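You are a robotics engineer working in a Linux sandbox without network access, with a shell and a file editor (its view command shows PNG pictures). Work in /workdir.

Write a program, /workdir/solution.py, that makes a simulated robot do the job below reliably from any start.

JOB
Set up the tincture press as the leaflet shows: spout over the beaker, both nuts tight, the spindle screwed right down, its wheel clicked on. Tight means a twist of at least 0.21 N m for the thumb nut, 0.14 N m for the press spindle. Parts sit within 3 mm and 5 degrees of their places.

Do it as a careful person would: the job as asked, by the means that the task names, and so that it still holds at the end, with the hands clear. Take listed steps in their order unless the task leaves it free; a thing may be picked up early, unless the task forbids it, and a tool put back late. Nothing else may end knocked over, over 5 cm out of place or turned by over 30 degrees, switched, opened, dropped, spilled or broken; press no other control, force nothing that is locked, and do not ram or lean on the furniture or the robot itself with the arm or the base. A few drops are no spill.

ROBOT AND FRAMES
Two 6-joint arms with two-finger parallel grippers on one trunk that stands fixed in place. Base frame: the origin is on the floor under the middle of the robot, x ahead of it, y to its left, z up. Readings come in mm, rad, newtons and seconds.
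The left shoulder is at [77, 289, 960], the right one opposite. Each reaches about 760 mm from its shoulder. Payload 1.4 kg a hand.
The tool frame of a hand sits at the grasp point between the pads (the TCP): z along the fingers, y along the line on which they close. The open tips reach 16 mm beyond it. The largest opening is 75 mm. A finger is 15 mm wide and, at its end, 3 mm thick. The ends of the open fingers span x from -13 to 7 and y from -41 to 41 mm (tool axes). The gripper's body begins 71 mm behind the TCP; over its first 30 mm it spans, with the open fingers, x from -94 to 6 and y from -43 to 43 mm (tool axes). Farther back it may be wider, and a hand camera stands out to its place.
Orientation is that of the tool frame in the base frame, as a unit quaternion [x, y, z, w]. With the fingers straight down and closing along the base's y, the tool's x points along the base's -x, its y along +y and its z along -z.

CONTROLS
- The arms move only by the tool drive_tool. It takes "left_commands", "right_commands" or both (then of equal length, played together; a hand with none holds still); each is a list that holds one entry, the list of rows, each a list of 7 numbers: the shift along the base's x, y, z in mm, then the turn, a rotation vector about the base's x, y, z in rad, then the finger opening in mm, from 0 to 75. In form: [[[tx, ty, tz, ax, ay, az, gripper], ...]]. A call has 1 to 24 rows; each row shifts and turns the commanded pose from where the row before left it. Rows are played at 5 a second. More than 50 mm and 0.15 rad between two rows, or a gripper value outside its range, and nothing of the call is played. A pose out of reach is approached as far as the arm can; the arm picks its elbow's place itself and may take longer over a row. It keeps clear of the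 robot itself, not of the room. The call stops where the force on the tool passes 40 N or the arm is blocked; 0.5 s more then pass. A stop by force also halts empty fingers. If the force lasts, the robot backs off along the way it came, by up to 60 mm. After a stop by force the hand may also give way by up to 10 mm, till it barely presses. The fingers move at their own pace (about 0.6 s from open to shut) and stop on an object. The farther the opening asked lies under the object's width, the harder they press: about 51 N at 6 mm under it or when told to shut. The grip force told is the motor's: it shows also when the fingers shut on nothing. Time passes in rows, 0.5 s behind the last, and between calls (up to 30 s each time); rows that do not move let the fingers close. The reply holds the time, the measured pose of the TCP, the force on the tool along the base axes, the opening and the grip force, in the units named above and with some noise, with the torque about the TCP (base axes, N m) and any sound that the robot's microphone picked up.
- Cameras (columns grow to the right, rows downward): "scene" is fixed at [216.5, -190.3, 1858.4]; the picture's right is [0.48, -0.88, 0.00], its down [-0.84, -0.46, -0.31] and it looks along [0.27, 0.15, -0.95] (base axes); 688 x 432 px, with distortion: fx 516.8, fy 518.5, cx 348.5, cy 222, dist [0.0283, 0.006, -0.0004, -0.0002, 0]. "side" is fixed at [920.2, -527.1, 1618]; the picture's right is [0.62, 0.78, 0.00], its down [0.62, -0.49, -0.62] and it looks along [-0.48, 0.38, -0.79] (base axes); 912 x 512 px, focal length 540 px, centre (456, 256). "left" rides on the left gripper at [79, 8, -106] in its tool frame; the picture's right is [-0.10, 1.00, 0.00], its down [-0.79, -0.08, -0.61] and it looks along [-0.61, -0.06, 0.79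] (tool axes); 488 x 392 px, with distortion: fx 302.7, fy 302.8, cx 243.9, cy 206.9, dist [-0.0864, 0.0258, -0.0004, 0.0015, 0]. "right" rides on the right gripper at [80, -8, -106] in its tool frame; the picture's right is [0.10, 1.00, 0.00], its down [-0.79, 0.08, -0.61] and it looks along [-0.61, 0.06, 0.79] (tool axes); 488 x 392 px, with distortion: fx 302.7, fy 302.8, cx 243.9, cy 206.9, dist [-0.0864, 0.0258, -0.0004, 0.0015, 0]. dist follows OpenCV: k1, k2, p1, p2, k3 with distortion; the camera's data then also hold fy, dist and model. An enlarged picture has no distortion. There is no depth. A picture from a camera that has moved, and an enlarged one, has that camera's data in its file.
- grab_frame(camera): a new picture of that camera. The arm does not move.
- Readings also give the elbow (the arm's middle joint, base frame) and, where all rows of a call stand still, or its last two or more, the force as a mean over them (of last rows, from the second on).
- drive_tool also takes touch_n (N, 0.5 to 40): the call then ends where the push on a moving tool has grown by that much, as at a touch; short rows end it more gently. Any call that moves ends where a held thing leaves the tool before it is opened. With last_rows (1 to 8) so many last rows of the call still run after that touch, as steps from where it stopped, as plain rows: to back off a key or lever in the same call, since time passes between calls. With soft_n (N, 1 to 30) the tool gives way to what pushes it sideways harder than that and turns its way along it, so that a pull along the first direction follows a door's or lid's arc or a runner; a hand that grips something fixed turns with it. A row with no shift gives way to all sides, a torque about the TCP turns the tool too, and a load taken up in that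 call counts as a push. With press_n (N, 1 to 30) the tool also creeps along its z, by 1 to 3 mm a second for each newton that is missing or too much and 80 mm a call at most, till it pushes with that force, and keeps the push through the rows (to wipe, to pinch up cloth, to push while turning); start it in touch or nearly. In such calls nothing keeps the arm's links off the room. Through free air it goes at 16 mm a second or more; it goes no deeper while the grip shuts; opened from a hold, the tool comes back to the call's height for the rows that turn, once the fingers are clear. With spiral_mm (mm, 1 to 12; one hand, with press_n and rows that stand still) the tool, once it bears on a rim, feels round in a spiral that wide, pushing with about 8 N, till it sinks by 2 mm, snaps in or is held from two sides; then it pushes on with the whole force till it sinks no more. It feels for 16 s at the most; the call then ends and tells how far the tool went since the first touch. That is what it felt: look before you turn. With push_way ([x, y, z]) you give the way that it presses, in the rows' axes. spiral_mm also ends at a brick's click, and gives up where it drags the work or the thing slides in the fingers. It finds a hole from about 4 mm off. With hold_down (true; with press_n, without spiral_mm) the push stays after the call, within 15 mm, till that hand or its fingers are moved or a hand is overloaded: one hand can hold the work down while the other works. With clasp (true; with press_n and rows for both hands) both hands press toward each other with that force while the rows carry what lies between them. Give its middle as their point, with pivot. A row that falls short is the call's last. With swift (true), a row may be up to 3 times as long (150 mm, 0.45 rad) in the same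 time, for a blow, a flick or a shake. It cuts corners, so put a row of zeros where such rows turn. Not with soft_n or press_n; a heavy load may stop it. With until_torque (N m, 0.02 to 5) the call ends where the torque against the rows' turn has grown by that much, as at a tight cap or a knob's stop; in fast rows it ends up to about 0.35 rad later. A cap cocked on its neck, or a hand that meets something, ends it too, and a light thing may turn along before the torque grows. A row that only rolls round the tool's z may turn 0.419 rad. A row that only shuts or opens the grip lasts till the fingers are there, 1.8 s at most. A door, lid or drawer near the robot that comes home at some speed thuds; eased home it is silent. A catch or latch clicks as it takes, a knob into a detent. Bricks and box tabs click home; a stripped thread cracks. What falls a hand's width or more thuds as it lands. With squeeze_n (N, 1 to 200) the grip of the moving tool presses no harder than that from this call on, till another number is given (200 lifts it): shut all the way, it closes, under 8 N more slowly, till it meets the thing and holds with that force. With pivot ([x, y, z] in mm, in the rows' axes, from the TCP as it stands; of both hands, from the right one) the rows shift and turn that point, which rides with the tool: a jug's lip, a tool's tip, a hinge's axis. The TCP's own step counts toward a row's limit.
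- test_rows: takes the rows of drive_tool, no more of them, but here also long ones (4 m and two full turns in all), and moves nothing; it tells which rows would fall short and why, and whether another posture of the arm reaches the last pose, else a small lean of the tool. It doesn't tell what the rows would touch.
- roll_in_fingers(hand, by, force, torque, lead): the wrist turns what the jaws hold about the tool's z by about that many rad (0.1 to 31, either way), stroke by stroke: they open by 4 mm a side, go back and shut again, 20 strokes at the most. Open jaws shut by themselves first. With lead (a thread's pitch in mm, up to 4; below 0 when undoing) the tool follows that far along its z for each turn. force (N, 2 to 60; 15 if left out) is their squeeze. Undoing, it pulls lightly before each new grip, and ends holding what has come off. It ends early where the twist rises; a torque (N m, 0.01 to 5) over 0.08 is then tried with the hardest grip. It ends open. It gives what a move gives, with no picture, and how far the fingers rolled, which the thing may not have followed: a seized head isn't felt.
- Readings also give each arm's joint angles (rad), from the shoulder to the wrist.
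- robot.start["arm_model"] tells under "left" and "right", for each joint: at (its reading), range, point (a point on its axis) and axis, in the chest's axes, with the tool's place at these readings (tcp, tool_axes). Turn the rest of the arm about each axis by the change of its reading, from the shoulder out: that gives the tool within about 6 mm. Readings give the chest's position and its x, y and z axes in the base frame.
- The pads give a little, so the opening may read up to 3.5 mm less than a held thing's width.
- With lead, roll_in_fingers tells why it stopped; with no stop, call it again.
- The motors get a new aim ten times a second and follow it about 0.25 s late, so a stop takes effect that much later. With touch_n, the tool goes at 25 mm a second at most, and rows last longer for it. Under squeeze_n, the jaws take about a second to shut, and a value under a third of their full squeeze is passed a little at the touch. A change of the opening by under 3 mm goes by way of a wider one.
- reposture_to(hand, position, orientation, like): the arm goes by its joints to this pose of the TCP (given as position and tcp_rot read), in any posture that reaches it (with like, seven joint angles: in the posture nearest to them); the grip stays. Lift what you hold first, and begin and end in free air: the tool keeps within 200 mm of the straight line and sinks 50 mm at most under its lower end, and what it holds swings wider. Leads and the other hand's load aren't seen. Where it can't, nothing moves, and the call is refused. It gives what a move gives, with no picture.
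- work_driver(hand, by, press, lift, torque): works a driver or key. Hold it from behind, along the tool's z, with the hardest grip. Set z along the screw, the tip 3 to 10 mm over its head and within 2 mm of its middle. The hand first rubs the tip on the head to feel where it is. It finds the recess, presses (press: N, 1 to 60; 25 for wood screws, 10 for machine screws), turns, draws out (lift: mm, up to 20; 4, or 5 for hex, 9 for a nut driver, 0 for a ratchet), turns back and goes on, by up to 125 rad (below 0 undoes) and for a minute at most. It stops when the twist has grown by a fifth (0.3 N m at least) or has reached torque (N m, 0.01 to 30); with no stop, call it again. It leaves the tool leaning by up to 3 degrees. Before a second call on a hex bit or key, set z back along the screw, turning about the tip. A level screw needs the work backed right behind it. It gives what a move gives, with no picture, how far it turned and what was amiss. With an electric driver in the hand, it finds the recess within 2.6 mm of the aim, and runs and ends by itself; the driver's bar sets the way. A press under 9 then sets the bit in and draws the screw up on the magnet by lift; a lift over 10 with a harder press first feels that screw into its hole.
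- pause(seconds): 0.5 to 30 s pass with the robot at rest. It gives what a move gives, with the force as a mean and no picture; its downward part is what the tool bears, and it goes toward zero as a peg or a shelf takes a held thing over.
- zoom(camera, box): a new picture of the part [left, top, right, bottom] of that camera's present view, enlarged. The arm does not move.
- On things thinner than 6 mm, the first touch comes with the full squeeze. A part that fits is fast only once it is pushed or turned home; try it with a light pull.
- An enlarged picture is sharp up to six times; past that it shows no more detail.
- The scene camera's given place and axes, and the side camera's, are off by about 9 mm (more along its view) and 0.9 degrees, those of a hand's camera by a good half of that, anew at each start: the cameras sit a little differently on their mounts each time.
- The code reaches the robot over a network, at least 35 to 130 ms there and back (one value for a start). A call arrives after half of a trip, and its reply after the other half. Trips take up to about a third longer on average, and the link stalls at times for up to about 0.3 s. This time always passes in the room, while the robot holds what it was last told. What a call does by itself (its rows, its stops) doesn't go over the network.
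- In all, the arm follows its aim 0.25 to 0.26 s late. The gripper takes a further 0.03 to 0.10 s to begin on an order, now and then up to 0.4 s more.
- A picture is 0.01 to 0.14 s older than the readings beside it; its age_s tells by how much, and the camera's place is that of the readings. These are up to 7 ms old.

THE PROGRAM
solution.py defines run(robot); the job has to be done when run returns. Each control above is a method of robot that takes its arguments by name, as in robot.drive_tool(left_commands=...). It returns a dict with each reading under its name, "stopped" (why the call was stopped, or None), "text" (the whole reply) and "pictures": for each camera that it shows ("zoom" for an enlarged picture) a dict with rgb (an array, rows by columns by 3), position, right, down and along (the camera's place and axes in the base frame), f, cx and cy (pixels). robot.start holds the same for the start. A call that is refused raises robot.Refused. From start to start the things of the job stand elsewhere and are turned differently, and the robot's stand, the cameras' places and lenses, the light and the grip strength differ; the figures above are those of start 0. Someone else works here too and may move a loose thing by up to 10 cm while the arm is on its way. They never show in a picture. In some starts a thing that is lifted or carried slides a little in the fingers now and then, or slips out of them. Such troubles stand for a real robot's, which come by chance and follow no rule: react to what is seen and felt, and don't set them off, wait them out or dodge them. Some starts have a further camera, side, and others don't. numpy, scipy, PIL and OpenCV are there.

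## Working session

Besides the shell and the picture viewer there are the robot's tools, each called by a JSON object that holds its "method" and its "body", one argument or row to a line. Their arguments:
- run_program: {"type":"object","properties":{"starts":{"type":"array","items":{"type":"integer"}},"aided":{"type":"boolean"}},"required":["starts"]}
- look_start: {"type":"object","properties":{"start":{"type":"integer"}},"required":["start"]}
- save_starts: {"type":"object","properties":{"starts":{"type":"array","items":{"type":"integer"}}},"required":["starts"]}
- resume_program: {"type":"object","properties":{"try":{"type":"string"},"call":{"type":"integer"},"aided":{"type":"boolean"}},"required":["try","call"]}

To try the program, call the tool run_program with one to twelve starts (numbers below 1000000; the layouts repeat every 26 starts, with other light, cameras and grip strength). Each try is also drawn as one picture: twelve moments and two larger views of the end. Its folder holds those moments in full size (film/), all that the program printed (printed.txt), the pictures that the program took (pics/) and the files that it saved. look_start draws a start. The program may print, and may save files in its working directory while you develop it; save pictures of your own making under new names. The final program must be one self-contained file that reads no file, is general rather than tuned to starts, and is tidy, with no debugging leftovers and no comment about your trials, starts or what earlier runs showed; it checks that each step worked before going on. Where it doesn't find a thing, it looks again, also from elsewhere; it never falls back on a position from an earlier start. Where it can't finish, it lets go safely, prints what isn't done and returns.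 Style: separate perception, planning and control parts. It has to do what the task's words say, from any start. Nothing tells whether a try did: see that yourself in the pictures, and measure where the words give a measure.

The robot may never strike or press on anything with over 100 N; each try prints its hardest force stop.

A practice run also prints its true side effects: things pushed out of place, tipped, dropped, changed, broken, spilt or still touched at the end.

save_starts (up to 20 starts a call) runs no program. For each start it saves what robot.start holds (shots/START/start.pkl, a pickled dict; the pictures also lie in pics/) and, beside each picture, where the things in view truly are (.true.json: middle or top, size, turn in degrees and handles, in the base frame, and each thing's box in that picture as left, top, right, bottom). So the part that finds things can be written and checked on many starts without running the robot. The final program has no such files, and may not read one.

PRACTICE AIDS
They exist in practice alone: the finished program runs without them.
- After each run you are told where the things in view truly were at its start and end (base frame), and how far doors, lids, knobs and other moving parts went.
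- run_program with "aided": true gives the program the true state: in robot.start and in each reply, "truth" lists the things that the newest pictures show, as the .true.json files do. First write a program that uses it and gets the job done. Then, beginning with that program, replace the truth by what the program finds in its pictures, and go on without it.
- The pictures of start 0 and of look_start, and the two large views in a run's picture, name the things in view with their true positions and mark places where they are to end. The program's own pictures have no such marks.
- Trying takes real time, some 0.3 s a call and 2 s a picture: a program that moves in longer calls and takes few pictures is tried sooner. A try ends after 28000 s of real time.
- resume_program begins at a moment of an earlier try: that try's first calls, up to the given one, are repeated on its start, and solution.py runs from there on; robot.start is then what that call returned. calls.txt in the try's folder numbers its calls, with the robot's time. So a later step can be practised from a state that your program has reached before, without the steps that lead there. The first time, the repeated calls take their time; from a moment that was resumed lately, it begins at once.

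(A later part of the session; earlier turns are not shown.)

```bash
cd /workdir; cat src/30_survey.py src/40_kin.py
```

```text
# ======================================================================================
# Perception: finding things in a view of the whole table
# ======================================================================================

TOP_VIEW_SCALE = 1.4


def top_view(tiles, pose, area):
    """Joins enlarged pictures of a camera at pose into one that looks straight down on the points of area."""
    down = shift(*place(pose)) @ spin('z', -np.pi / 2) @ spin('x', np.pi)
    focal = TOP_VIEW_SCALE * (place(pose)[2] - TABLE)
    pixels = Picture(np.zeros((1, 1, 3)), focal, (0.5, 0.5), down).pixels(area)
    centre, size = -pixels.min(0), tuple(int(v) // 2 * 2 for v in np.ptp(pixels, axis=0))
    total, weight = np.zeros((*size[::-1], 3), np.float32), np.zeros(size[::-1], np.float32)
    for tile in tiles:
        lens = np.array([[tile['f'], 0, tile['cx'] - 0.5], [0, tile['f'], tile['cy'] - 0.5], [0, 0, 1]])
        warp = np.array([[focal, 0, centre[0]], [0, focal, centre[1]], [0, 0, 1]]) @ (inverse(down) @ pose)[:3, :3]
        warp = warp @ inverse(lens)
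        rows, columns = (np.minimum(np.arange(n), np.arange(n)[::-1]).clip(0, 20) for n in tile['rgb'].shape[:2])
        share = cv2.warpPerspective(np.outer(rows, columns).astype(np.float32), warp, size) + 1e-5
        total += share[..., None] * cv2.warpPerspective(tile['rgb'], warp, size, flags=cv2.INTER_CUBIC,
                                                        borderMode=cv2.BORDER_REPLICATE)
        weight += share
    picture = Picture((total / weight[..., None]).astype(np.uint8), focal, centre + 0.5, down)
    picture.blank = cv2.dilate((weight < 0.5).astype(np.uint8), np.ones((7, 7))) > 0
    return picture


def grid(frame, low, high, step):
    """Points on the table, about step apart, that fill a rectangle given in a frame."""
    x, y = (np.linspace(a, b, 2 * int(np.ceil((b - a) / step)) + 1)[1::2] for a, b in zip(low, high))
    return apply(frame, [(a, b, 0) for a in x for b in y])


def yaws(count, whole=2 * np.pi):
    return spin('z', np.arange(count) * whole / count)


def candidates(picture, kind, turns, spots, reach, count):
    """The best matches, at different places, of a thing in any of the turns within reach of any of the spots."""
    found = [slid(picture.halved, Thing(kind, shift(*spot) @ turn), reach) for spot in spots for turn in turns]
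    best = []
    for _, thing in sorted(found, key=lambda entry: -entry[0]):
        if len(best) < count and all(norm(thing.middle - other.middle) > 15 for other in best):
            best.append(thing)
    return best


def best_match(picture, kind, turns, spots, reach, tilt=0.005):
    """(score, thing) of the one large thing of a kind."""
    return best_of(refine(picture, thing, (tilt, tilt, 0.1, 8, 8, 8), widths=(8, 6, 4, 2.5, 1.5, 1.2))
                   for thing in candidates(picture, kind, turns, spots, reach, 4))


def find_base(picture):
    """The base, and the motion of the camera under which it stands level on the table."""
    score, base = best_match(picture, 'base', yaws(60), grid(shift(z=TABLE), (100, -550), (750, 550), 130), 65, 0.015)
    if score < 0.45:
        raise Setback('the base is not in sight')
    move = turned_about(picture.eye, np.cross(base.pose[:3, 2], UP))
    move = shift(z=TABLE - place(move @ base.pose)[2]) @ move
    return Thing('base', on_table(*place(move @ base.pose)[:2], heading(base.pose))), move


FIXTURES = [[('ring', 75, -95)], [('block', 65, 110), ('pin', -85, 110), ('pin', -30, 110)]]
BOARD_DISTANCE = 630.0


def find_boards(picture, base):
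    """The two boards, which lie side by side with the base between them, and what is fixed on them."""
    score, first = best_match(picture, 'board', yaws(90, np.pi), grid(shift(z=TABLE), (50, -650), (700, 750), 350), 175)
    beyond = first.pose @ shift(np.sign(place(inverse(first.pose) @ base.pose)[0]) * BOARD_DISTANCE)
    turns = spin('z', heading(first.pose) + np.radians(np.arange(-16, 17, 2)))
    other_score, second = best_match(picture, 'board', turns, [place(beyond)], 90)
    if score < 0.45 or other_score < 0.25:
        raise Setback('the boards are not in sight')
    poses = [on_table(*board.middle[:2], heading(board.pose)) for board in (first, second)]
    poses = [pose @ spin('z', np.pi * (pose[:3, 1] @ place(base.pose) < 0)) for pose in poses]
    choices = [[Thing(kind, pose @ shift(x, y, 8)) for pose, group in zip(order, FIXTURES) for kind, x, y in group]
               for order in (poses, poses[::-1])]
    fixtures = max(choices, key=lambda things: sum(refine(picture, thing, widths=(2, 1.5))[0] for thing in things))
    return [Thing('board', pose) for pose in poses] + fixtures


def workplace(things):
    """A frame on the table in the middle between the boards; its y points away from the robot."""
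    a, b = (thing.pose for thing in things if thing.kind == 'board')
    along = (place(a) - place(b)) * np.sign((place(a) - place(b)) @ a[:3, 0])
    return on_table(*(place(a) + place(b))[:2] / 2, np.arctan2(along[1], along[0]))


def find_leaflet(picture, frame):
    turns = spin('z', heading(frame) + np.radians(np.arange(-21, 22, 3)))
    return best_match(picture, 'leaflet', turns, grid(frame, (-180, 200), (180, 480), 40), 20)


def without(picture, things):
    """The picture with the edges of known things, and all of the leaflet's sheet, left blank."""
    blank = picture.blank.astype(np.uint8)
    for thing in things:
        if thing.kind == 'leaflet':
            sheet = picture.pixels(apply(thing.pose, thing.shape.skin)).astype(np.int32)
            cv2.fillConvexPoly(blank, cv2.convexHull(sheet), 1)
    for x, y in np.round(picture.pixels(visible_edges(picture, things, spacing=2.0)[0])).astype(int):
        cv2.circle(blank, (int(x), int(y)), 3, 1, -1)
    copy = Picture(picture.rgb, picture.focal, picture.centre + 0.5, picture.pose, picture.mount, picture.opening)
    copy.blank = blank > 0
    return copy


def colour(picture, thing):
    """Logarithms of red over green, of blue over green and of green within a thing's outline; None if out of sight."""
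    corners = cv2.convexHull(picture.pixels(apply(thing.pose, thing.shape.skin)).astype(np.float32))[:, 0]
    where = corners.mean(0) + np.linspace(0.1, 0.9, 24)[:, None, None] * (corners - corners.mean(0))
    x, y = np.round(where[picture.shows(where)]).astype(int).T
    red, green, blue = np.log(picture.rgb[y, x][~picture.blank[y, x]] + 12.0).T
    return np.median([red - green, blue - green, green], axis=1) if len(green) > 12 else None


# Each part's colour as it differs from that of the boards, and how far it varies.
COLOURS = {'beaker': ((-0.06, 0.16, -0.5), (0.05, 0.07, 0.35)), 'strainer': ((-0.07, 0.21, -1.0), (0.06, 0.09, 0.45)),
           'pan': ((-0.11, 0.27, 0.0), (0.06, 0.09, 0.5)), 'basket': ((0.02, 0.07, -1.3), (0.07, 0.11, 0.6)),
           'pouch': ((-0.09, 0.0, 0.25), (0.05, 0.11, 0.25)), 'ram': ((0.15, -0.29, -0.27), (0.06, 0.08, 0.22)),
           'sleeve': ((0.06, 0.12, -1.5), (0.11, 0.13, 0.3)), 'bar': ((-0.33, 0.0, -0.9), (0.11, 0.08, 0.3)),
           'nut': ((0.17, -0.7, -0.3), (0.13, 0.33, 0.5)), 'spindle': ((-0.03, 0.17, -0.35), (0.06, 0.08, 0.35)),
           'wheel': ((1.0, 0.03, -1.25), (0.2, 0.12, 0.35))}
SURE, LIKELY = 0.58, 0.45


def likeness(picture, part, things):
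    """What a part's colour adds to the score of its edges."""
    boards = [colour(picture, thing) for thing in things if thing.kind == 'board']
    seen, boards = colour(picture, part), [board for board in boards if board is not None]
    if seen is None or not boards:
        return -0.05
    usual, scatter = COLOURS[part.kind]
    misfit = (((seen - np.mean(boards, 0) - usual) / scatter) ** 2).sum()
    return 0.15 * (part.kind == 'wheel') - np.clip(0.025 * (misfit - 3), 0, 0.45)


def part_candidates(picture, bare, kind, angle, things, area):
    """(score, thing) for the likeliest places in an area of a part that rests at a lean; bare lacks known edges."""
    round_in_plan = SHAPES[kind].symmetric and abs(np.sin(angle)) < 0.1
    turns = yaws(48, np.pi) if kind == 'bar' else yaws(1 if round_in_plan else 8 if kind == 'pan' else 24)
    turns = turns @ spin('y', angle) @ shift(*-SHAPES[kind].middle)
    turns = shift(z=4 - apply(turns[0], SHAPES[kind].skin)[:, 2].min()) @ turns
    step = 80 if round_in_plan else 170
    spots = grid(*area, step)
    spots = spots[picture.shows(picture.pixels(spots), -step * picture.scale(spots.mean(0)) / 2)]
    found = []
    for thing in candidates(bare, kind, turns, spots, step / 2 + 3, 12):
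        if likeness(picture, thing, things) > -0.3 and not any(overlap(thing, other) for other in things):
            score, thing = locate(picture, thing, things, 4)
            found.append((score + likeness(picture, thing, things), thing))
    return found


def overlap(a, b):
    """Whether two things as found would fill the same room."""
    if 'board' in (a.kind, b.kind) or norm(a.middle - b.middle) > a.shape.radius + b.shape.radius:
        return False
    hulls = [cv2.convexHull(apply(thing.pose, thing.shape.skin)[:, :2].astype(np.float32)) for thing in (a, b)]
    if 'base' in (a.kind, b.kind) or 'leaflet' in (a.kind, b.kind):
        part, large = (a, b) if a.shape.radius < b.shape.radius else (b, a)
        return np.median(large.shape.distance(apply(inverse(large.pose) @ part.pose, part.shape.skin))) < 0
    return cv2.intersectConvexConvex(*hulls)[0] > 0.3 * min(cv2.contourArea(hull) for hull in hulls)


def find_parts(picture, kinds, things, area):
    """Looks for loose parts of these kinds among the known things; those that don't stand upright come second."""
    found, rivals, missing = [], [], list(kinds)
    for upright, least in ((True, SURE), (False, LIKELY)):
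        bare = without(picture, things + found)
        for kind in dict.fromkeys(missing):
            for angle in np.radians(RESTS[kind][:1] if upright else RESTS[kind]):
                handicap = 0.07 * (angle > 0)
                rivals += [(score - handicap, thing)
                           for score, thing in part_candidates(picture, bare, kind, angle, things + found, area)]
        for score, thing in sorted(rivals, key=lambda entry: -entry[0]):
            if score > least and thing.kind in missing and not any(overlap(thing, other) for other in things + found):
                thing.score = score #DBG
                found.append(thing)
                missing.remove(thing.kind)
    D.rivals = rivals #DBG
    return found
# ======================================================================================
# Planning: the arm's model and its calibration
# ======================================================================================

JOINT_RANGE = np.array([[-2.583, -1.536, 0.035, -1.536, 0.035, -2.059], [3.019, 2.059, 3.054, 1.536, 3.107, 2.059]])
UPPER_ARM, FOREARM_BACK, FOREARM, WRIST, HAND = 264.0, 60.0, 245.0, 74.0, (44.0, 0.0, 166.3)
SHOULDER_HEIGHT = 960.0

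# What is calibrated: the joints' offsets, their sag for each N m and their play, the seat of the hand
# and that of the arm (each a turn and a shift), and the lengths of three links.
OFFSET, SAG, PLAY, FLANGE, ROOT, LENGTH = (slice(first, first + 6) for first in range(0, 36, 6))
USUAL_ERROR = np.r_[np.zeros(6), np.array([0, 0.8, 1.5, 6, 5, 0, 2.5, 0, 0, 0, 1, 1]) / 1000, np.zeros(15)]
ERROR_DOUBT = np.r_[0.02, 0.03, 0.03, 0.04, 0.06, 0.06, np.array([0, 1.5, 2, 4, 4, 0, 1, 0, 0, 0, 1, 1]) / 1000,
                    0.004, 0.004, 0, 1.5, 1.5, 2.5, 0.005, 0.012, 0, 5, 3, 2, 1.5, 1.5, 1.5]
FITTED = np.diag(ERROR_DOUBT)[ERROR_DOUBT > 0]


class ArmModel:
    """Kinematics of one arm with a given error, and the place of the camera on its hand."""

    def __init__(self, side, error, mount=None):
        self.side, self.error, self.mount = side, error, mount
        self.sign = 1 if side == 'right' else -1
        self.root = shift(60, -300 * self.sign, SHOULDER_HEIGHT) @ motion(error[ROOT])
        self.flange = spin('x', -self.sign * np.pi / 2) @ shift(*HAND) @ motion(error[FLANGE])
        self.upper_arm, self.forearm, self.wrist = error[LENGTH] + (UPPER_ARM, FOREARM, WRIST)

    def with_error(self, error):
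        return ArmModel(self.side, error, self.mount)

    def links(self, q):
        """Frames at the shoulder, the elbow, the two wrist joints and the tool."""
        q = np.moveaxis(np.asarray(q), -1, 0)
        shoulder = self.root @ spin('z', self.sign * q[0]) @ shift(20) @ spin('y', q[1])
        elbow = shoulder @ shift(z=self.upper_arm) @ spin('y', q[2])
        pitch = elbow @ shift(-FOREARM_BACK, 0, self.forearm) @ spin('y', q[3])
        wrist = pitch @ shift(z=self.wrist) @ spin('x', self.sign * q[4])
        return shoulder, elbow, pitch, wrist, wrist @ spin('y', q[5]) @ self.flange

    def tool(self, q):
        return self.links(q)[-1]

    def joints(self, tool):
        """Joint angles for tool poses; not a number where the arm is too short."""
        local = inverse(self.root) @ tool @ inverse(self.flange)
        x, y, z = np.moveaxis(local[..., :3, 3], -1, 0)
        azimuth = np.arctan2(y, x)
        local = spin('z', -azimuth) @ local
        roll_axis = local[..., :3, 1] * self.sign
        swing = np.arccos(np.clip(self.sign * roll_axis[..., 1], -1, 1))
        pitch = np.arctan2(roll_axis[..., 0], roll_axis[..., 2]) % (2 * np.pi)
        rest = spin('x', -self.sign * swing) @ spin('y', -pitch) @ local
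        roll = np.arctan2(-rest[..., 2, 0], rest[..., 0, 0])
        out, up = np.hypot(x, y) - 20 - self.wrist * np.sin(pitch), z - self.wrist * np.cos(pitch)
        upper, lower = self.upper_arm, np.hypot(FOREARM_BACK, self.forearm)
        cosine = (out ** 2 + up ** 2 - upper ** 2 - lower ** 2) / (2 * upper * lower)
        bend = np.arccos(np.where(abs(cosine) < 1, cosine, np.nan))
        lift = np.arctan2(out, up) - np.arctan2(lower * np.sin(bend), upper + lower * cosine)
        elbow = bend + np.arctan2(FOREARM_BACK, self.forearm)
        return np.stack([self.sign * azimuth, lift, elbow, pitch - lift - elbow, swing, roll], -1)

    def room(self, q):
        """How far true joint angles are from the ends of their ranges and from the stretched elbow."""
        read = q - self.error[OFFSET]
        room = np.minimum(read - JOINT_RANGE[0], JOINT_RANGE[1] - read)
        room[..., 2] = np.minimum(room[..., 2], (read[..., 2] - 0.45) / 2)
        room[..., 4] = (room[..., 4] - 0.3) / 2
        return np.nan_to_num(room, nan=-1.0).min(-1)

    def load(self, q):
        """Rough torque of the arm's weight on each joint, N m."""
        shoulder, elbow, pitch, wrist, tool = self.links(q)
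        masses = ((1.2, (place(shoulder) + place(elbow)) / 2), (0.9, (place(elbow) + place(pitch)) / 2),
                  (0.45, place(wrist)), (0.8, place(tool, (-44, 0, -110))))
        axes = shoulder[..., :3, 1], elbow[..., :3, 1], pitch[..., :3, 1], self.sign * wrist[..., :3, 0]
        torque = np.zeros(np.shape(q))
        for k, (frame, axis) in enumerate(zip((shoulder, elbow, pitch, wrist), axes)):
            moment = sum(mass * (where - place(frame)) for mass, where in masses[k:])
            torque[..., k + 1] = (np.cross(moment, -9.81e-3 * UP) * axis).sum(-1)
        return torque

    def bias(self, load, slack):
        """True minus read joint angles; slack (-1 to 1) tells which way each joint last took up its play."""
        return self.error[OFFSET] + self.error[SAG] * load - self.error[PLAY] * slack

    def balls(self, q):
        """Centres and radii of balls round the wrist and the forearm."""
        _, elbow, pitch, wrist, _ = (place(frame) for frame in self.links(q))
        centres = [wrist, (wrist + pitch) / 2] + [pitch + (elbow - pitch) * t for t in (0, 0.25, 0.5, 0.75, 1)]
        return np.stack(centres, -2), np.full(7, 48.0)


SIGHT_DOUBT = np.array([0.004, 0.004, 0.004, 1.0, 1.0, 1.0])
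SIGHT_POINT = shift(0, 0, 70)


def sighting_errors(model, base, read, load, slack, base_in_camera):
    """How far the base, as a camera saw it, lies from its supposed pose, in units of the usual scatter."""
    seen = model.tool(read + model.bias(load, slack)) @ model.mount @ base_in_camera
    return as_vector(inverse(base @ SIGHT_POINT) @ seen @ SIGHT_POINT) / SIGHT_DOUBT


def on_table(x, y, yaw):
    return shift(x, y, TABLE) @ spin('z', yaw)


def calibrate(models, sightings, stands):
    """Fits the arms' errors and the base's stands to all sightings of the base.

    A sighting is (side, number of the stand, read joints, load, slack, base in camera); stands holds the
    first guess (x, y, yaw) of each place where the base stood. Returns the new models and stands.
    """
    count = len(FITTED)
    guess, stand_doubt = np.array(stands), np.array([25.0, 25.0, 0.1])
    columns = {side: [np.array(column) for column in zip(*[s[1:] for s in sightings if s[0] == side])]
               for side in models}

    def unpack(x):
        errors = USUAL_ERROR + x[:2 * count].reshape(2, count) @ FITTED
        return ({side: models[side].with_error(error) for side, error in zip(models, errors)},
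                guess + x[2 * count:].reshape(-1, 3) * stand_doubt)

    def residuals(x):
        trials, places = unpack(x)
        rows = [x]
        for side, model in trials.items():
            if columns[side]:
                stand, *seen = columns[side]
                off = sighting_errors(model, on_table(*places[stand].T), *seen).ravel()
                rows.append(off / (1 + (off / 2) ** 2) ** 0.25)
        return np.concatenate(rows)

    start = [np.linalg.pinv(FITTED.T) @ (model.error - USUAL_ERROR) for model in models.values()]
    return unpack(least_squares(residuals, np.r_[np.ravel(start), np.zeros(guess.size)], method='lm', ftol=1e-3).x)
```

```bash
cd /workdir; cat src/50_plan.py
```

```text
# ======================================================================================
# Planning: clearance, paths, grasps
# ======================================================================================

TRUNK = Thing('trunk', np.eye(4))
FAR = 50.0


def clearance(things, centres, radii, floor_grace=0.0):
    """Least gap (FAR at most) between each set of balls and the things or the table."""
    radii = np.broadcast_to(radii, centres.shape[:-1])
    gaps = centres[..., 2] - radii - TABLE + floor_grace
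    for thing in things:
        near = norm(centres - thing.middle, axis=-1) < thing.shape.radius + radii + FAR
        if near.any():
            gap = thing.shape.distance(apply(inverse(thing.pose), centres[near])) - radii[near]
            gaps[near] = np.minimum(gaps[near], gap + floor_grace * (thing.kind == 'board'))
    return np.minimum(gaps.min(-1), FAR)


def arm_clearance(model, q, things, opening, load=None, floor_grace=0.0):
    """Clearance of the hand, the forearm and a load (a thing in tool axes) for an array of joint angles."""
    balls = hand_balls(opening)
    if load is not None:
        points = apply(load.pose, load.shape.creases(8.0)[0])
        balls = np.vstack([balls, np.c_[points, np.ones(len(points))]])
    centres, radii = model.balls(q)
    centres = np.concatenate([apply(model.tool(q), balls[:, :3]), centres], -2)
    return clearance(things, centres, np.r_[balls[:, 3], radii], floor_grace)


JOINT_SWEEP = np.array([450.0, 450.0, 350.0, 250.0, 200.0, 110.0])


def sweep(a, b):
    """A measure of the way between two postures, roughly in mm."""
    return norm((a - b) * JOINT_SWEEP, axis=-1)


def via_postures(model, start, goal):
    """Postures over, between and behind two others, through which a path may lead."""
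    vias = []
    for q in (start, (start + goal) / 2, goal):
        tool = model.tool(q)
        inward = (place(model.root) - place(tool)) * [1, 1, 0]
        for rise, pull in itertools.product((0, 30, 60, 110, 170, 240), (0, 50, 120)):
            vias.append(model.joints(shift(*(rise * UP + pull * inward / norm(inward))) @ tool))
        for rise, back in itertools.product((0, 40), (40, 90)):
            vias.append(model.joints(shift(z=rise) @ tool @ shift(z=-back)))
        for posture in ((-0.2, 1.7, 1.3), (0.1, 1.2, 1.2), (-0.5, 1.6, 1.3), (-0.2, 1.3, 1.0)):
            vias.append(np.r_[q[0], posture, np.pi / 2, q[5]])
    vias = np.array(vias)
    return vias[model.room(vias) > 0.03]


def plan_path(model, start, goal, gap_of, margin):
    """Joint angles to pass on the way to goal, so that gap_of stays over margin, or failing that over less."""
    ends = np.array([start, goal])
    end_places, end_gaps = place(model.tool(ends)), gap_of(ends)
    nodes = np.vstack([ends, via_postures(model, start, goal)])
    lengths = sweep(nodes[:, None], nodes) + 30

    @cache
    def kept(first, last):
        """The margin that the straight way between two nodes keeps; near the two ends less is asked."""
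        a, b = nodes[first], nodes[last]
        q = a + (b - a) * np.linspace(0, 1, 2 + int(sweep(a, b) / 14))[:, None]
        away = norm(place(model.tool(q))[:, None] - end_places, axis=-1)
        gaps = gap_of(q)
        return gaps[gaps < (end_gaps - 2 + 0.2 * np.maximum(away - 15, 0)).min(1)].min(initial=FAR)

    if kept(0, 1) >= margin:
        return [goal]
    node_gaps = gap_of(nodes)
    for least in (margin, margin * 0.6, 8.0, 4.0):
        usable = {1, *np.flatnonzero(node_gaps >= min(least, end_gaps.min() + 3))}
        queue, done = [(0.0, 0.0, 0, ())], set()
        while queue:
            _, length, node, route = heapq.heappop(queue)
            if node in done or (route and kept(route[-1], node) < least):
                continue
            if node == 1:
                return list(nodes[[*route[1:], 1]])
            done.add(node)
            for other in usable - done:
                total = length + lengths[node, other]
                heapq.heappush(queue, (total + lengths[other, 1] * (other != 1), total, other, (*route, node)))
    raise Setback('there is no free way for the arm')


def plan_base_views(model, base, things, count):
    """Postures from which to look at the base, chosen so that they tell the most about the arm's errors."""
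    random = np.random.default_rng(0)
    target = place(base @ SIGHT_POINT)
    away = target - place(model.root)
    yaw, roll, tilt, distance = random.uniform((-1.5, -0.5, -0.2, 230), (1.5, 0.5, 1.1, 380), (3000, 4)).T
    tools = spin('z', np.arctan2(-away[1], -away[0]) + yaw) @ spin('x', roll) @ spin('y', np.pi + tilt)
    tools[:, :3, 3] = target - place(tools @ model.mount @ shift(0, -0.3 * distance, distance))
    q = model.joints(tools)
    q = q[model.room(q) > 0.12][:300]
    q = q[arm_clearance(model, q, things, 75) >= FAR - 5]
    load, slack = model.load(q), random.choice([-1.0, 1.0], q.shape)
    seen = q, load, slack, inverse(model.tool(q + model.bias(load, slack)) @ model.mount) @ base
    columns = [sighting_errors(model.with_error(model.error + 0.01 * step), base, *seen) for step in FITTED]
    columns += [sighting_errors(model, base @ step, *seen) for step in (shift(x=0.25), shift(y=0.25), spin('z', 0.001))]
    jacobians = np.stack(columns, -1) * 100
    gains = np.swapaxes(jacobians, 1, 2) @ jacobians
    known, chosen = np.eye(len(columns)), []
    for _ in range(min(count, len(q))):
        chosen.append(np.linalg.slogdet(known + gains)[1].argmax())
        known += gains[chosen[-1]]
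    return list(q[chosen])


class Grip:
    """A way to hold a part: the tool's poses in the part's frame (alike by symmetry), and the width held."""

    def __init__(self, tools, width, cost):
        self.tools, self.width, self.cost = tools, width, cost


def symmetries(kind):
    count = 24 if SHAPES[kind].symmetric else 2 if kind == 'bar' else 1
    return spin('z', np.arange(count) * 2 * np.pi / count)


def pinch(depth, tilt):
    """The tool over a frame whose y is the closing line, with the pads' middle at depth below it."""
    return shift(z=-depth) @ spin('y', np.pi + tilt) @ shift(0.42 * depth - 2, 0, depth - FINGERTIP)


# For round parts: width, upper end of the zone to be held, and depth of the pads' middle below that.
ROUND_GRIPS = {'beaker': (44, 42, 8), 'strainer': (47, 23, 4), 'basket': (58, 56, 8), 'pouch': (47, 44, 7),
               'ram': (21.6, 34, 8), 'sleeve': (19.8, 58, 9), 'nut': (29.6, 16, 5.5), 'spindle': (27.4, 56.8, 5.5),
               'wheel': (55, 20, 5)}
TILTS = np.radians([0, 12, 24, 34, 45, -15, -30])


@cache
def grips(kind):
    """All the ways to hold a part that the hand's shape allows."""
    if kind in ROUND_GRIPS:
        width, top, depth = ROUND_GRIPS[kind]
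        sites = [(shift(z=top), depth, width, 0.0)]
    elif kind == 'bar':
        sites = [(shift(z=BAR_TOP), 5.5, 30, 0.0)]
    else:
        sites = [(shift(0, -56, 22.2) @ spin('z', turn), 6, 18.6, 0.0) for turn in (np.pi / 2, -np.pi / 2)]
        sites += [(spin('z', np.radians(where)) @ shift(0, 41.25, 23) @ spin('z', turn), 5, 1.5, 2.0)
                  for where in (-105, -90, -75, -15, 0, 15, 75, 90, 105) for turn in (0, np.pi)]
    found = []
    for (site, depth, width, cost), tilt in itertools.product(sites, TILTS):
        tool = site @ pinch(depth, tilt)
        balls = hand_balls(width + 8)
        if (SHAPES[kind].distance(apply(tool, balls[:, :3])) - balls[:, 3]).min() > 1:
            found.append(Grip(symmetries(kind) @ tool, width, cost + 3 * tilt ** 2 + (tilt < 0)))
    return found


def stance_costs(model, tools, things, opening, backs, strict=True):
    """Cost of bringing the tool to each pose along a straight way (infinite where it can't be done).

    backs holds the shift from each pose to the beginning of its way. A strict plan keeps some room
    in hand for what is measured later.
    """
    backs = np.broadcast_to(backs, tools[:, :3, 3].shape)
    q = model.joints(np.stack([shift(*(backs * part).T) @ tools for part in (0, 0.25, 0.55, 1)], 1))
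    room = model.room(q).min(1)
    costs = np.full(len(tools), np.inf)
    ok = room > (0.05 if strict else 0.015)
    if ok.any():
        gap = arm_clearance(model, q[ok], things, opening, floor_grace=4.0).min(1)
        posture = 25 * np.maximum(0.2 - room[ok], 0) + 0.3 * q[ok, 0, 5] ** 2 + (q[ok, 0, 4] - np.pi / 2) ** 2
        costs[ok] = np.where(gap > (1.5 if strict else -1), posture + 30 / np.maximum(gap, 1), np.inf)
    return costs


class Pick:
    """A grasp on a part where it stands: the tool in the part's frame, the way back from it, the opening."""

    def __init__(self, grip, tool, back, opening, cost):
        self.grip, self.tool, self.back, self.opening, self.cost = grip, tool, back, opening, cost


def best_pick(model, part, grip, things, near=None):
    """The cheapest way to take the part with this grip, if possible turned like the tool pose near; or None."""
    tools, best = part.pose @ grip.tools, None
    detours = 0.0 if near is None else 12 * norm(as_vector(inverse(near) @ tools)[:, :3], axis=1)
    upward, axial = np.tile(UP, (len(tools), 1)), -tools[:, :3, 2]
    for way, way_cost in ((upward, 0.0), (axial, 0.5)):
        backs = way * 45 / np.maximum(way[:, 2:], 0.6)
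        for spare, spare_cost in ((18, 0.0), (9, 4.0)):
            opening = min(grip.width + spare, 75.0)
            costs = stance_costs(model, tools, things, opening, backs, near is None) + way_cost + spare_cost + detours
            k = costs.argmin()
            if costs[k] < (best.cost if best else np.inf):
                best = Pick(grip, grip.tools[k], backs[k], opening, costs[k])
            if best and best.cost < way_cost + 6:
                return best
    return best


RELEASE_SPARE = 9.0


def best_put(model, kind, tool_in_part, width, goal, rise, things, strict=True):
    """The cheapest of the part's like poses at goal, reached from rise mm above: (cost, pose)."""
    poses = goal @ symmetries(kind)
    costs = stance_costs(model, poses @ tool_in_part, things, min(width + RELEASE_SPARE, 75), rise * UP, strict)
    return costs.min(), poses[costs.argmin()]


def best_stroke(model, tool_in_part, width, goal, rise, things):
    """The longest clockwise turn that the hand can give a part at goal: (pose at its beginning, angle)."""
    step = 2 * np.pi / 48
    poses = goal @ spin('z', -step * np.arange(48))
    free = stance_costs(model, poses @ tool_in_part, things, min(width + RELEASE_SPARE, 75), rise * UP) < np.inf
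    lengths = [np.argmin(np.r_[np.roll(free, -first), False]) for first in range(48)]
    first, length = int(np.argmax(lengths)), max(lengths) - 1
    spare = max(0, length - 24) // 2
    return poses[(first + spare) % 48], max(0, min(length, 24)) * step


class Step:
    """One part's place on the base, and how it gets there.

    entry: how far above its seat the part meets what it goes into; release: how far above its seat
    it is let go; torque: what makes it tight, if it is screwed.
    """

    def __init__(self, name, kind, seat, entry, release=0.0, torque=0.0):
        self.name, self.kind, self.seat = name, kind, shift(*seat)
        self.entry, self.release, self.torque = entry, release, torque


STEPS = [Step('beaker in its ring', 'beaker', (0, RING_Y, BEAKER_SEAT), 3.5),
         Step('strainer on the beaker', 'strainer', (0, RING_Y, 41.4), 14.6),
         Step('pan on the pedestal', 'pan', (0, POST_Y, PAN_SEAT), 5),
         Step('basket in the pan', 'basket', (0, POST_Y, 80), 10),
         Step('pouch in the basket', 'pouch', (0, POST_Y, 80), 56, release=31),
         Step('ram on the pouch', 'ram', (0, POST_Y, 124), 12),
         Step('first sleeve on its post', 'sleeve', (POST_X, POST_Y, SHOULDER), POST_TOP - SHOULDER),
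         Step('second sleeve on its post', 'sleeve', (-POST_X, POST_Y, SHOULDER), POST_TOP - SHOULDER),
         Step('bar on the posts', 'bar', (0, POST_Y, BAR_SEAT), POST_TOP - BAR_SEAT),
         Step('first nut tight', 'nut', (POST_X, POST_Y, BAR_SEAT + BAR_TOP), 11.4, torque=0.21),
         Step('second nut tight', 'nut', (-POST_X, POST_Y, BAR_SEAT + BAR_TOP), 11.4, torque=0.21),
         Step('spindle screwed down', 'spindle', (0, POST_Y, 158), 24.8, torque=0.14),
         Step('wheel clicked on', 'wheel', (0, POST_Y, 214.8), 10.2)]
HOVER = 12.0


def put_at(model, step, base, tool_in_part, width, things, strict=True):
    """How the hand can do a step with this hold on the part: (cost, pose of the seated part, stroke's angle)."""
    goal, rise = shift(z=step.release) @ base @ step.seat, step.entry - step.release + HOVER
    if step.torque:
        pose, stroke = best_stroke(model, tool_in_part, width, goal, rise, things)
        return (20 / stroke if stroke > (1.2 if strict else 0.8) else np.inf), pose, stroke
    cost, pose = best_put(model, step.kind, tool_in_part, width, goal, rise, things, strict)
    return cost, shift(z=-step.release) @ pose, 0.0


def finishing_grips(models, step, base, things):
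    """(cost, side, grip) for each way in which an arm can do a step."""
    found = []
    for (side, model), grip in itertools.product(models.items(), grips(step.kind)):
        if not step.torque or grip.tools[0, 2, 2] < -0.999:
            cost = put_at(model, step, base, grip.tools[0], grip.width, things)[0]
            if cost < np.inf:
                found.append((cost + grip.cost, side, grip))
    return sorted(found, key=lambda entry: entry[0])


def cheapest_pick(models, part, choices, things):
    """Of the choices (cost, side, grip), the one that is cheapest with its pick: (cost, side, pick) or None."""
    best = None
    for cost, side, grip in choices:
        if best and cost + 0.6 >= best[0]:
            break
        pick = best_pick(models[side], part, grip, things)
        if pick and (best is None or cost + pick.cost < best[0]):
            best = cost + pick.cost, side, pick
    return best


def free_spots(kind, things):
    """Level places on and between the boards with room for a part, and the gap round each."""
    boards = [thing for thing in things if thing.kind == 'board']
    corners = np.vstack([apply(board.pose, [(x, y, 0) for x in (-125, 125) for y in (-160, 160)]) for board in boards])
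    hull = cv2.convexHull(corners[:, :2].astype(np.float32))
    low, high = corners.min(0), corners.max(0)
    spots = np.array([(x, y, TABLE) for x in np.arange(low[0], high[0], 15) for y in np.arange(low[1], high[1], 15)])
    reach = SHAPES[kind].spread
    level = np.array([cv2.pointPolygonTest(hull, (x, y), True) for x, y, _ in spots]) > reach + 15
    for board in boards:
        inside = ([125, 160] - abs(apply(inverse(board.pose), spots)[:, :2])).min(1)
        spots[inside > 0, 2] = BOARD_TOP
        level &= abs(inside) > reach + 10
    spots, gaps = spots[level], np.full(level.sum(), 70.0 + reach)
    for thing, height in itertools.product(things, (10, 40)):
        if thing.kind != 'board':
            gaps = np.minimum(gaps, thing.shape.distance(apply(inverse(thing.pose), spots + height * UP)))
    return spots[gaps > reach + 16], gaps[gaps > reach + 16] - reach


def plan_regrasp(models, part, finishers, things, spot_cost=None):
    """Where to set the part down so that a finishing grip can take it from there: (cost, side, pick, pose)."""
    picks = [(side, best_pick(model, part, grip, things)) for side, model in models.items() for grip in grips(part.kind)]
    picks = sorted(((pick.cost + pick.grip.cost, side, pick) for side, pick in picks if pick), key=lambda entry: entry[0])
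    if not picks or not finishers:
        return None
    spots, gaps = free_spots(part.kind, things)
    costs = 100 / gaps + norm(spots - part.middle, axis=1) / 400 + (spot_cost(spots) if spot_cost else 0)
    for side in (picks[0][1], finishers[0][1]):
        costs += (np.maximum(abs(norm((spots - place(models[side].root))[:, :2], axis=1) - 370) - 60, 0) / 50) ** 2
    yaws = np.arange(1 if part.shape.symmetric else 8) * 2 * np.pi / 8 / len(symmetries(part.kind))
    best = None
    for attempt in range(10):
        if not len(costs) or costs.min() == np.inf or (best and attempt > 1):
            break
        k = costs.argmin()
        for pose in shift(*spots[k]) @ spin('z', yaws):
            second = cheapest_pick(models, Thing(part.kind, pose), finishers, things)
            for cost, side, pick in picks if second else ():
                cost += second[0] + costs[k]
                if best and cost >= best[0]:
                    break
                cost += best_put(models[side], part.kind, pick.tool, pick.grip.width, pose, 20, things)[0]
                if cost < (best[0] if best else np.inf):
                    best = cost, side, pick, pose
        costs[norm(spots - spots[k], axis=1) < 50] = np.inf
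    return best
```

```bash
cd /workdir; cat src/60_arm.py
```

```text
# ======================================================================================
# Control: the arms and the cameras
# ======================================================================================

FRICTION_LAG = np.array([4.5, 13, 8, 6.5, 6.5, 5.5]) / 1000
STICK_SLIP = np.array([2, 2.5, 3.5, 3.5, 2.5, 2]) / 1000
ROWS_A_CALL = 24


class Rig:
    """The robot with its two arms; every reply's readings are passed on to them."""

    def __init__(self, robot):
        self.robot = robot
        self.arms = {side: Arm(self, side, robot.start) for side in ('left', 'right')}

    def call(self, name, **arguments):
        try:
            reply = getattr(self.robot, name)(**arguments)
        except self.robot.Refused as refusal:
            raise Setback(f'{name} was refused: {refusal}') from None
        D.call(name, arguments, reply) #DBG
        for arm in self.arms.values():
            if f'{arm.side}_position' in reply:
                arm.note(reply)
        return reply

    def zoom(self, camera, pixel, magnification):
        """An enlarged picture round a pixel of the camera's whole view."""
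        size = np.array(self.robot.start['pictures'][camera]['rgb'].shape[1::-1])
        half = size / 2 / np.clip(magnification, 1, 6)
        middle = np.clip(pixel, half, size - half)
        box = [int(round(v)) for v in (*(middle - half), *(middle + half))]
        return self.call('zoom', camera=camera, box=box)['pictures']['zoom']


class Arm:
    """Moves one arm to true poses, making up for its calibrated errors and for the friction in its joints."""

    def __init__(self, rig, side, start):
        self.rig, self.side = rig, side
        self.nominal = ArmModel(side, 0 * USUAL_ERROR)
        self.model = ArmModel(side, USUAL_ERROR)
        self.read, self.slack = None, np.zeros(6)
        self.note(start)
        self.aim = self.read.copy()
        self.opening = 75.0
        self.model.mount = inverse(self.nominal.tool(self.read)) @ given_camera_pose(start['pictures'][side])

    def note(self, reply):
        read = np.array(reply[f'{self.side}_joint angles'], float)[[0, 1, 3, 4, 5, 6]]
        places = place(self.nominal.tool(read + np.vstack([np.zeros(6), np.eye(6) * 1e-4])))
        slope = (places[1:] - places[0]).T / 1e-4
        read += slope.T @ np.linalg.solve(slope @ slope.T + 300 ** 2 * np.eye(3) / 4,
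                                          reply[f'{self.side}_position'] - places[0])
        if self.read is not None:
            self.slack = np.clip(self.slack + (read - self.read) / np.maximum(self.model.error[PLAY], 1e-3), -1, 1)
        self.read = read
        self.torques = self.model.load(read + self.model.error[OFFSET])
        self.width = reply[f'{self.side}_gripper_width']
        self.force = np.array(reply[f'{self.side}_contact_force'])
        self.moment = np.array(reply[f'{self.side}_moment'])

    @property
    def q(self):
        return self.read + self.model.bias(self.torques, self.slack)

    @property
    def tool(self):
        return self.model.tool(self.q)

    def steps(self, waypoints, pace):
        """True joint angles for each row: pace mm a row at most, easing in and out."""
        corners = np.vstack([self.q, waypoints])
        marks = np.r_[0, np.cumsum(sweep(corners[1:], corners[:-1]))]
        rows = []
        for a, b, start, stop in zip(corners, corners[1:], marks, marks[1:]):
            fine = self.model.tool(a + (b - a) * np.linspace(0, 1, 5)[:, None])
            change = as_vector(inverse(fine[:-1]) @ fine[1:])
            size = 4 * max(norm(change[:, 3:], axis=1).max(), 325 * norm(change[:, :3], axis=1).max(), 1e-3)
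            done = 0.0
            while done < 1:
                here = start + done * (stop - start)
                left = marks[-1] - here
                done = min(1.0, done + min(pace, 12 + here, 4 + 0.55 * left) / size)
                rows.append(a + (b - a) * done)
        return np.array(rows)

    def follow(self, waypoints, pace=40.0):
        self.run(self.steps(waypoints, pace))

    def run(self, postures, **options):
        """Goes through true joint angles, a row for each, leading each moving joint by what friction holds it back."""
        way, mark, aims = np.zeros(6), self.q, []
        for q in postures:
            moving = abs(q - mark) > 0.002
            way, mark = np.where(moving, np.sign(q - mark), way), np.where(moving, q, mark)
            read = q - self.model.bias(self.model.load(q), np.where(way != 0, way, self.slack))
            aims.append(np.where(way != 0, read + FRICTION_LAG * way, self.read))
        return self.command(aims, **options)

    def command(self, aims, **options):
        """Sends the motors' aims. Returns False if a torque that was asked for ended the motion early."""
        if not np.isfinite(aims).all():
            raise Setback(f'the {self.side} arm does not reach')
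        tools = self.nominal.tool(np.array([self.aim, *aims]))
        turns = Rotation.from_matrix(tools[1:, :3, :3] @ np.swapaxes(tools[:-1, :3, :3], 1, 2)).as_rotvec()
        rows = np.c_[np.diff(tools[:, :3, 3], axis=0), turns, np.full(len(turns), self.opening)]
        sizes = np.maximum(norm(rows[:, :3], axis=1) / 49.9, norm(turns, axis=1) / 0.1499)
        parts = np.ceil(sizes / (3 if options.get('swift') else 1) + 1e-9).astype(int)
        rows[:, :6] /= parts[:, None]
        rows = np.repeat(rows, parts, axis=0)
        for part in np.array_split(rows, np.ceil(len(rows) / ROWS_A_CALL)):
            reply = self.drive(part.tolist(), **options)
            trouble = reply['stopped'] or ('a pose was out of reach' if 'out of reach' in reply['text'] else None)
            if trouble:
                self.aim = self.read.copy()
                if 'until_torque' in options and 'torque' in trouble:
                    return False
                raise Setback(f'the {self.side} arm was stopped: {trouble}')
        self.aim = np.array(aims[-1])
        D.track(self) #DBG
        return True

    def drive(self, rows, **options):
        return self.rig.call('drive_tool', **{f'{self.side}_commands': [rows]}, **options)

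    def line(self, goal):
        """Joint angles along the straight way to a tool pose."""
        change = as_vector(inverse(self.tool) @ goal)
        q = self.model.joints(between(self.tool, goal, 1 + int(max(norm(change[3:]) / 12, norm(change[:3]) / 0.1))))
        if self.model.room(q).min() < 0:
            raise Setback(f'the {self.side} arm does not reach')
        return q

    def move(self, goal, pace=15.0):
        self.follow(self.line(goal), pace)

    def wiggle(self, goal, middle, radius, twist):
        """Circles sideways round a pose and twists about the vertical through middle, to help a part in."""
        beat = np.arange(1, ROWS_A_CALL + 1)
        size, angle = abs(np.sin(np.pi * beat / ROWS_A_CALL)) ** 0.7, beat * 2 * np.pi / 7
        twists = shift(*middle) @ spin('z', twist * size * np.sin(beat * 2 * np.pi / 5)) @ shift(*-middle)
        self.run(self.model.joints(shift(radius * size * np.cos(angle), radius * size * np.sin(angle)) @ twists @ goal))

    def press(self, force):
        """Pushes straight down with a force; returns the reply's text."""
        reply = self.drive([[0.0] * 6 + [self.opening]] * 16, press_n=force, push_way=[0, 0, -1])
        self.aim = self.read.copy()
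        return reply['text']

    def error(self, goal, point, q=None):
        """Turn and shift (base axes) from the tool to a pose, taken at a point that rides with the tool."""
        tool = self.model.tool(self.q if q is None else q)
        turn = Rotation.from_matrix(goal[:3, :3] @ np.swapaxes(tool[..., :3, :3], -1, -2)).as_rotvec()
        return np.concatenate([turn, place(goal, point) - place(tool, point)], -1)

    def fine_step(self, goal, point, weights):
        """Joint steps toward a pose. A joint that moves at all stops a little at random, so few are moved."""
        error = self.error(goal, point) * weights
        slope = (error - self.error(goal, point, self.q + 1e-4 * np.eye(6)) * weights).T / 1e-4
        scatter = (slope ** 2).sum(0)
        best = np.inf, None
        for chosen in map(np.array, itertools.product((False, True), repeat=6)):
            step = np.zeros(6)
            columns = slope[:, chosen]
            step[chosen] = np.linalg.solve(columns.T @ columns + np.diag(0.004 * scatter[chosen]), columns.T @ error)
            cost = ((error - slope @ step) ** 2).sum() + (scatter * chosen * STICK_SLIP ** 2).sum()
            best = min(best, (cost, tuple(step)))
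        return np.array(best[1])

    def settle(self, goal, point, weights, within, tries=6):
        """Nudges the tool till its weighted error is small; a joint that sticks is pushed harder."""
        extra = np.zeros(6)
        for _ in range(tries):
            D.p('   settle', self.error(goal, point) * [1e3, 1e3, 1e3, 1, 1, 1], norm(self.error(goal, point) * weights)) #DBG
            step = self.fine_step(goal, point, weights)
            if norm(self.error(goal, point) * weights) < within or not step.any():
                break
            way, before = np.sign(step), self.read
            extra *= extra * way >= 0
            step += self.model.error[PLAY] * (way - self.slack) * abs(way)
            aim = before + step + FRICTION_LAG * way * np.minimum(0.7 + abs(step) / 0.02, 1) + extra * abs(way)
            self.command(np.linspace(self.aim, aim, 3)[1:])
            extra += 0.0035 * way * ((self.read - before) * way < 0.3 * abs(step))
        return norm(self.error(goal, point) * weights)

    def shoulder_step(self, q, point, drop):
        """The step of the shoulder joint alone that lowers a point of the tool by drop."""
        step = np.array([0, 1.0, 0, 0, 0, 0])
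        slope = (place(self.model.tool(q), point) - place(self.model.tool(q + 1e-3 * step), point))[2] / 1e-3
        return step * drop / slope

    def sink(self, point, drop):
        """Lowers the tool by the shoulder alone: with the other joints at rest, it strays least."""
        step = self.shoulder_step(self.q, point, drop)
        first = self.read + FRICTION_LAG * np.sign(step) / 2
        self.command(np.linspace(first, self.read + step + FRICTION_LAG * np.sign(step), 5))

    def relax(self):
        """Takes the push off whatever the hand touches."""
        self.command([self.read])

    def set_fingers(self, opening, **options):
        self.opening = float(np.clip(opening, 0, 75))
        self.drive([[0.0] * 6 + [self.opening]], **options)

    def picture(self, point, radius):
        """A picture of the hand's camera that holds a ball round the point."""
        lens = self.rig.robot.start['pictures'][self.side]
        mount = self.model.mount
        whole = Picture(lens['rgb'], lens['f'], (lens['cx'], lens['cy']), self.tool @ mount)
        data = self.rig.zoom(self.side, whole.pixels(point), whole.size[1] / 2 / (radius * whole.scale(point)))
        return Picture(data['rgb'], data['f'], (data['cx'], data['cy']), self.tool @ mount, mount, self.width)
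```

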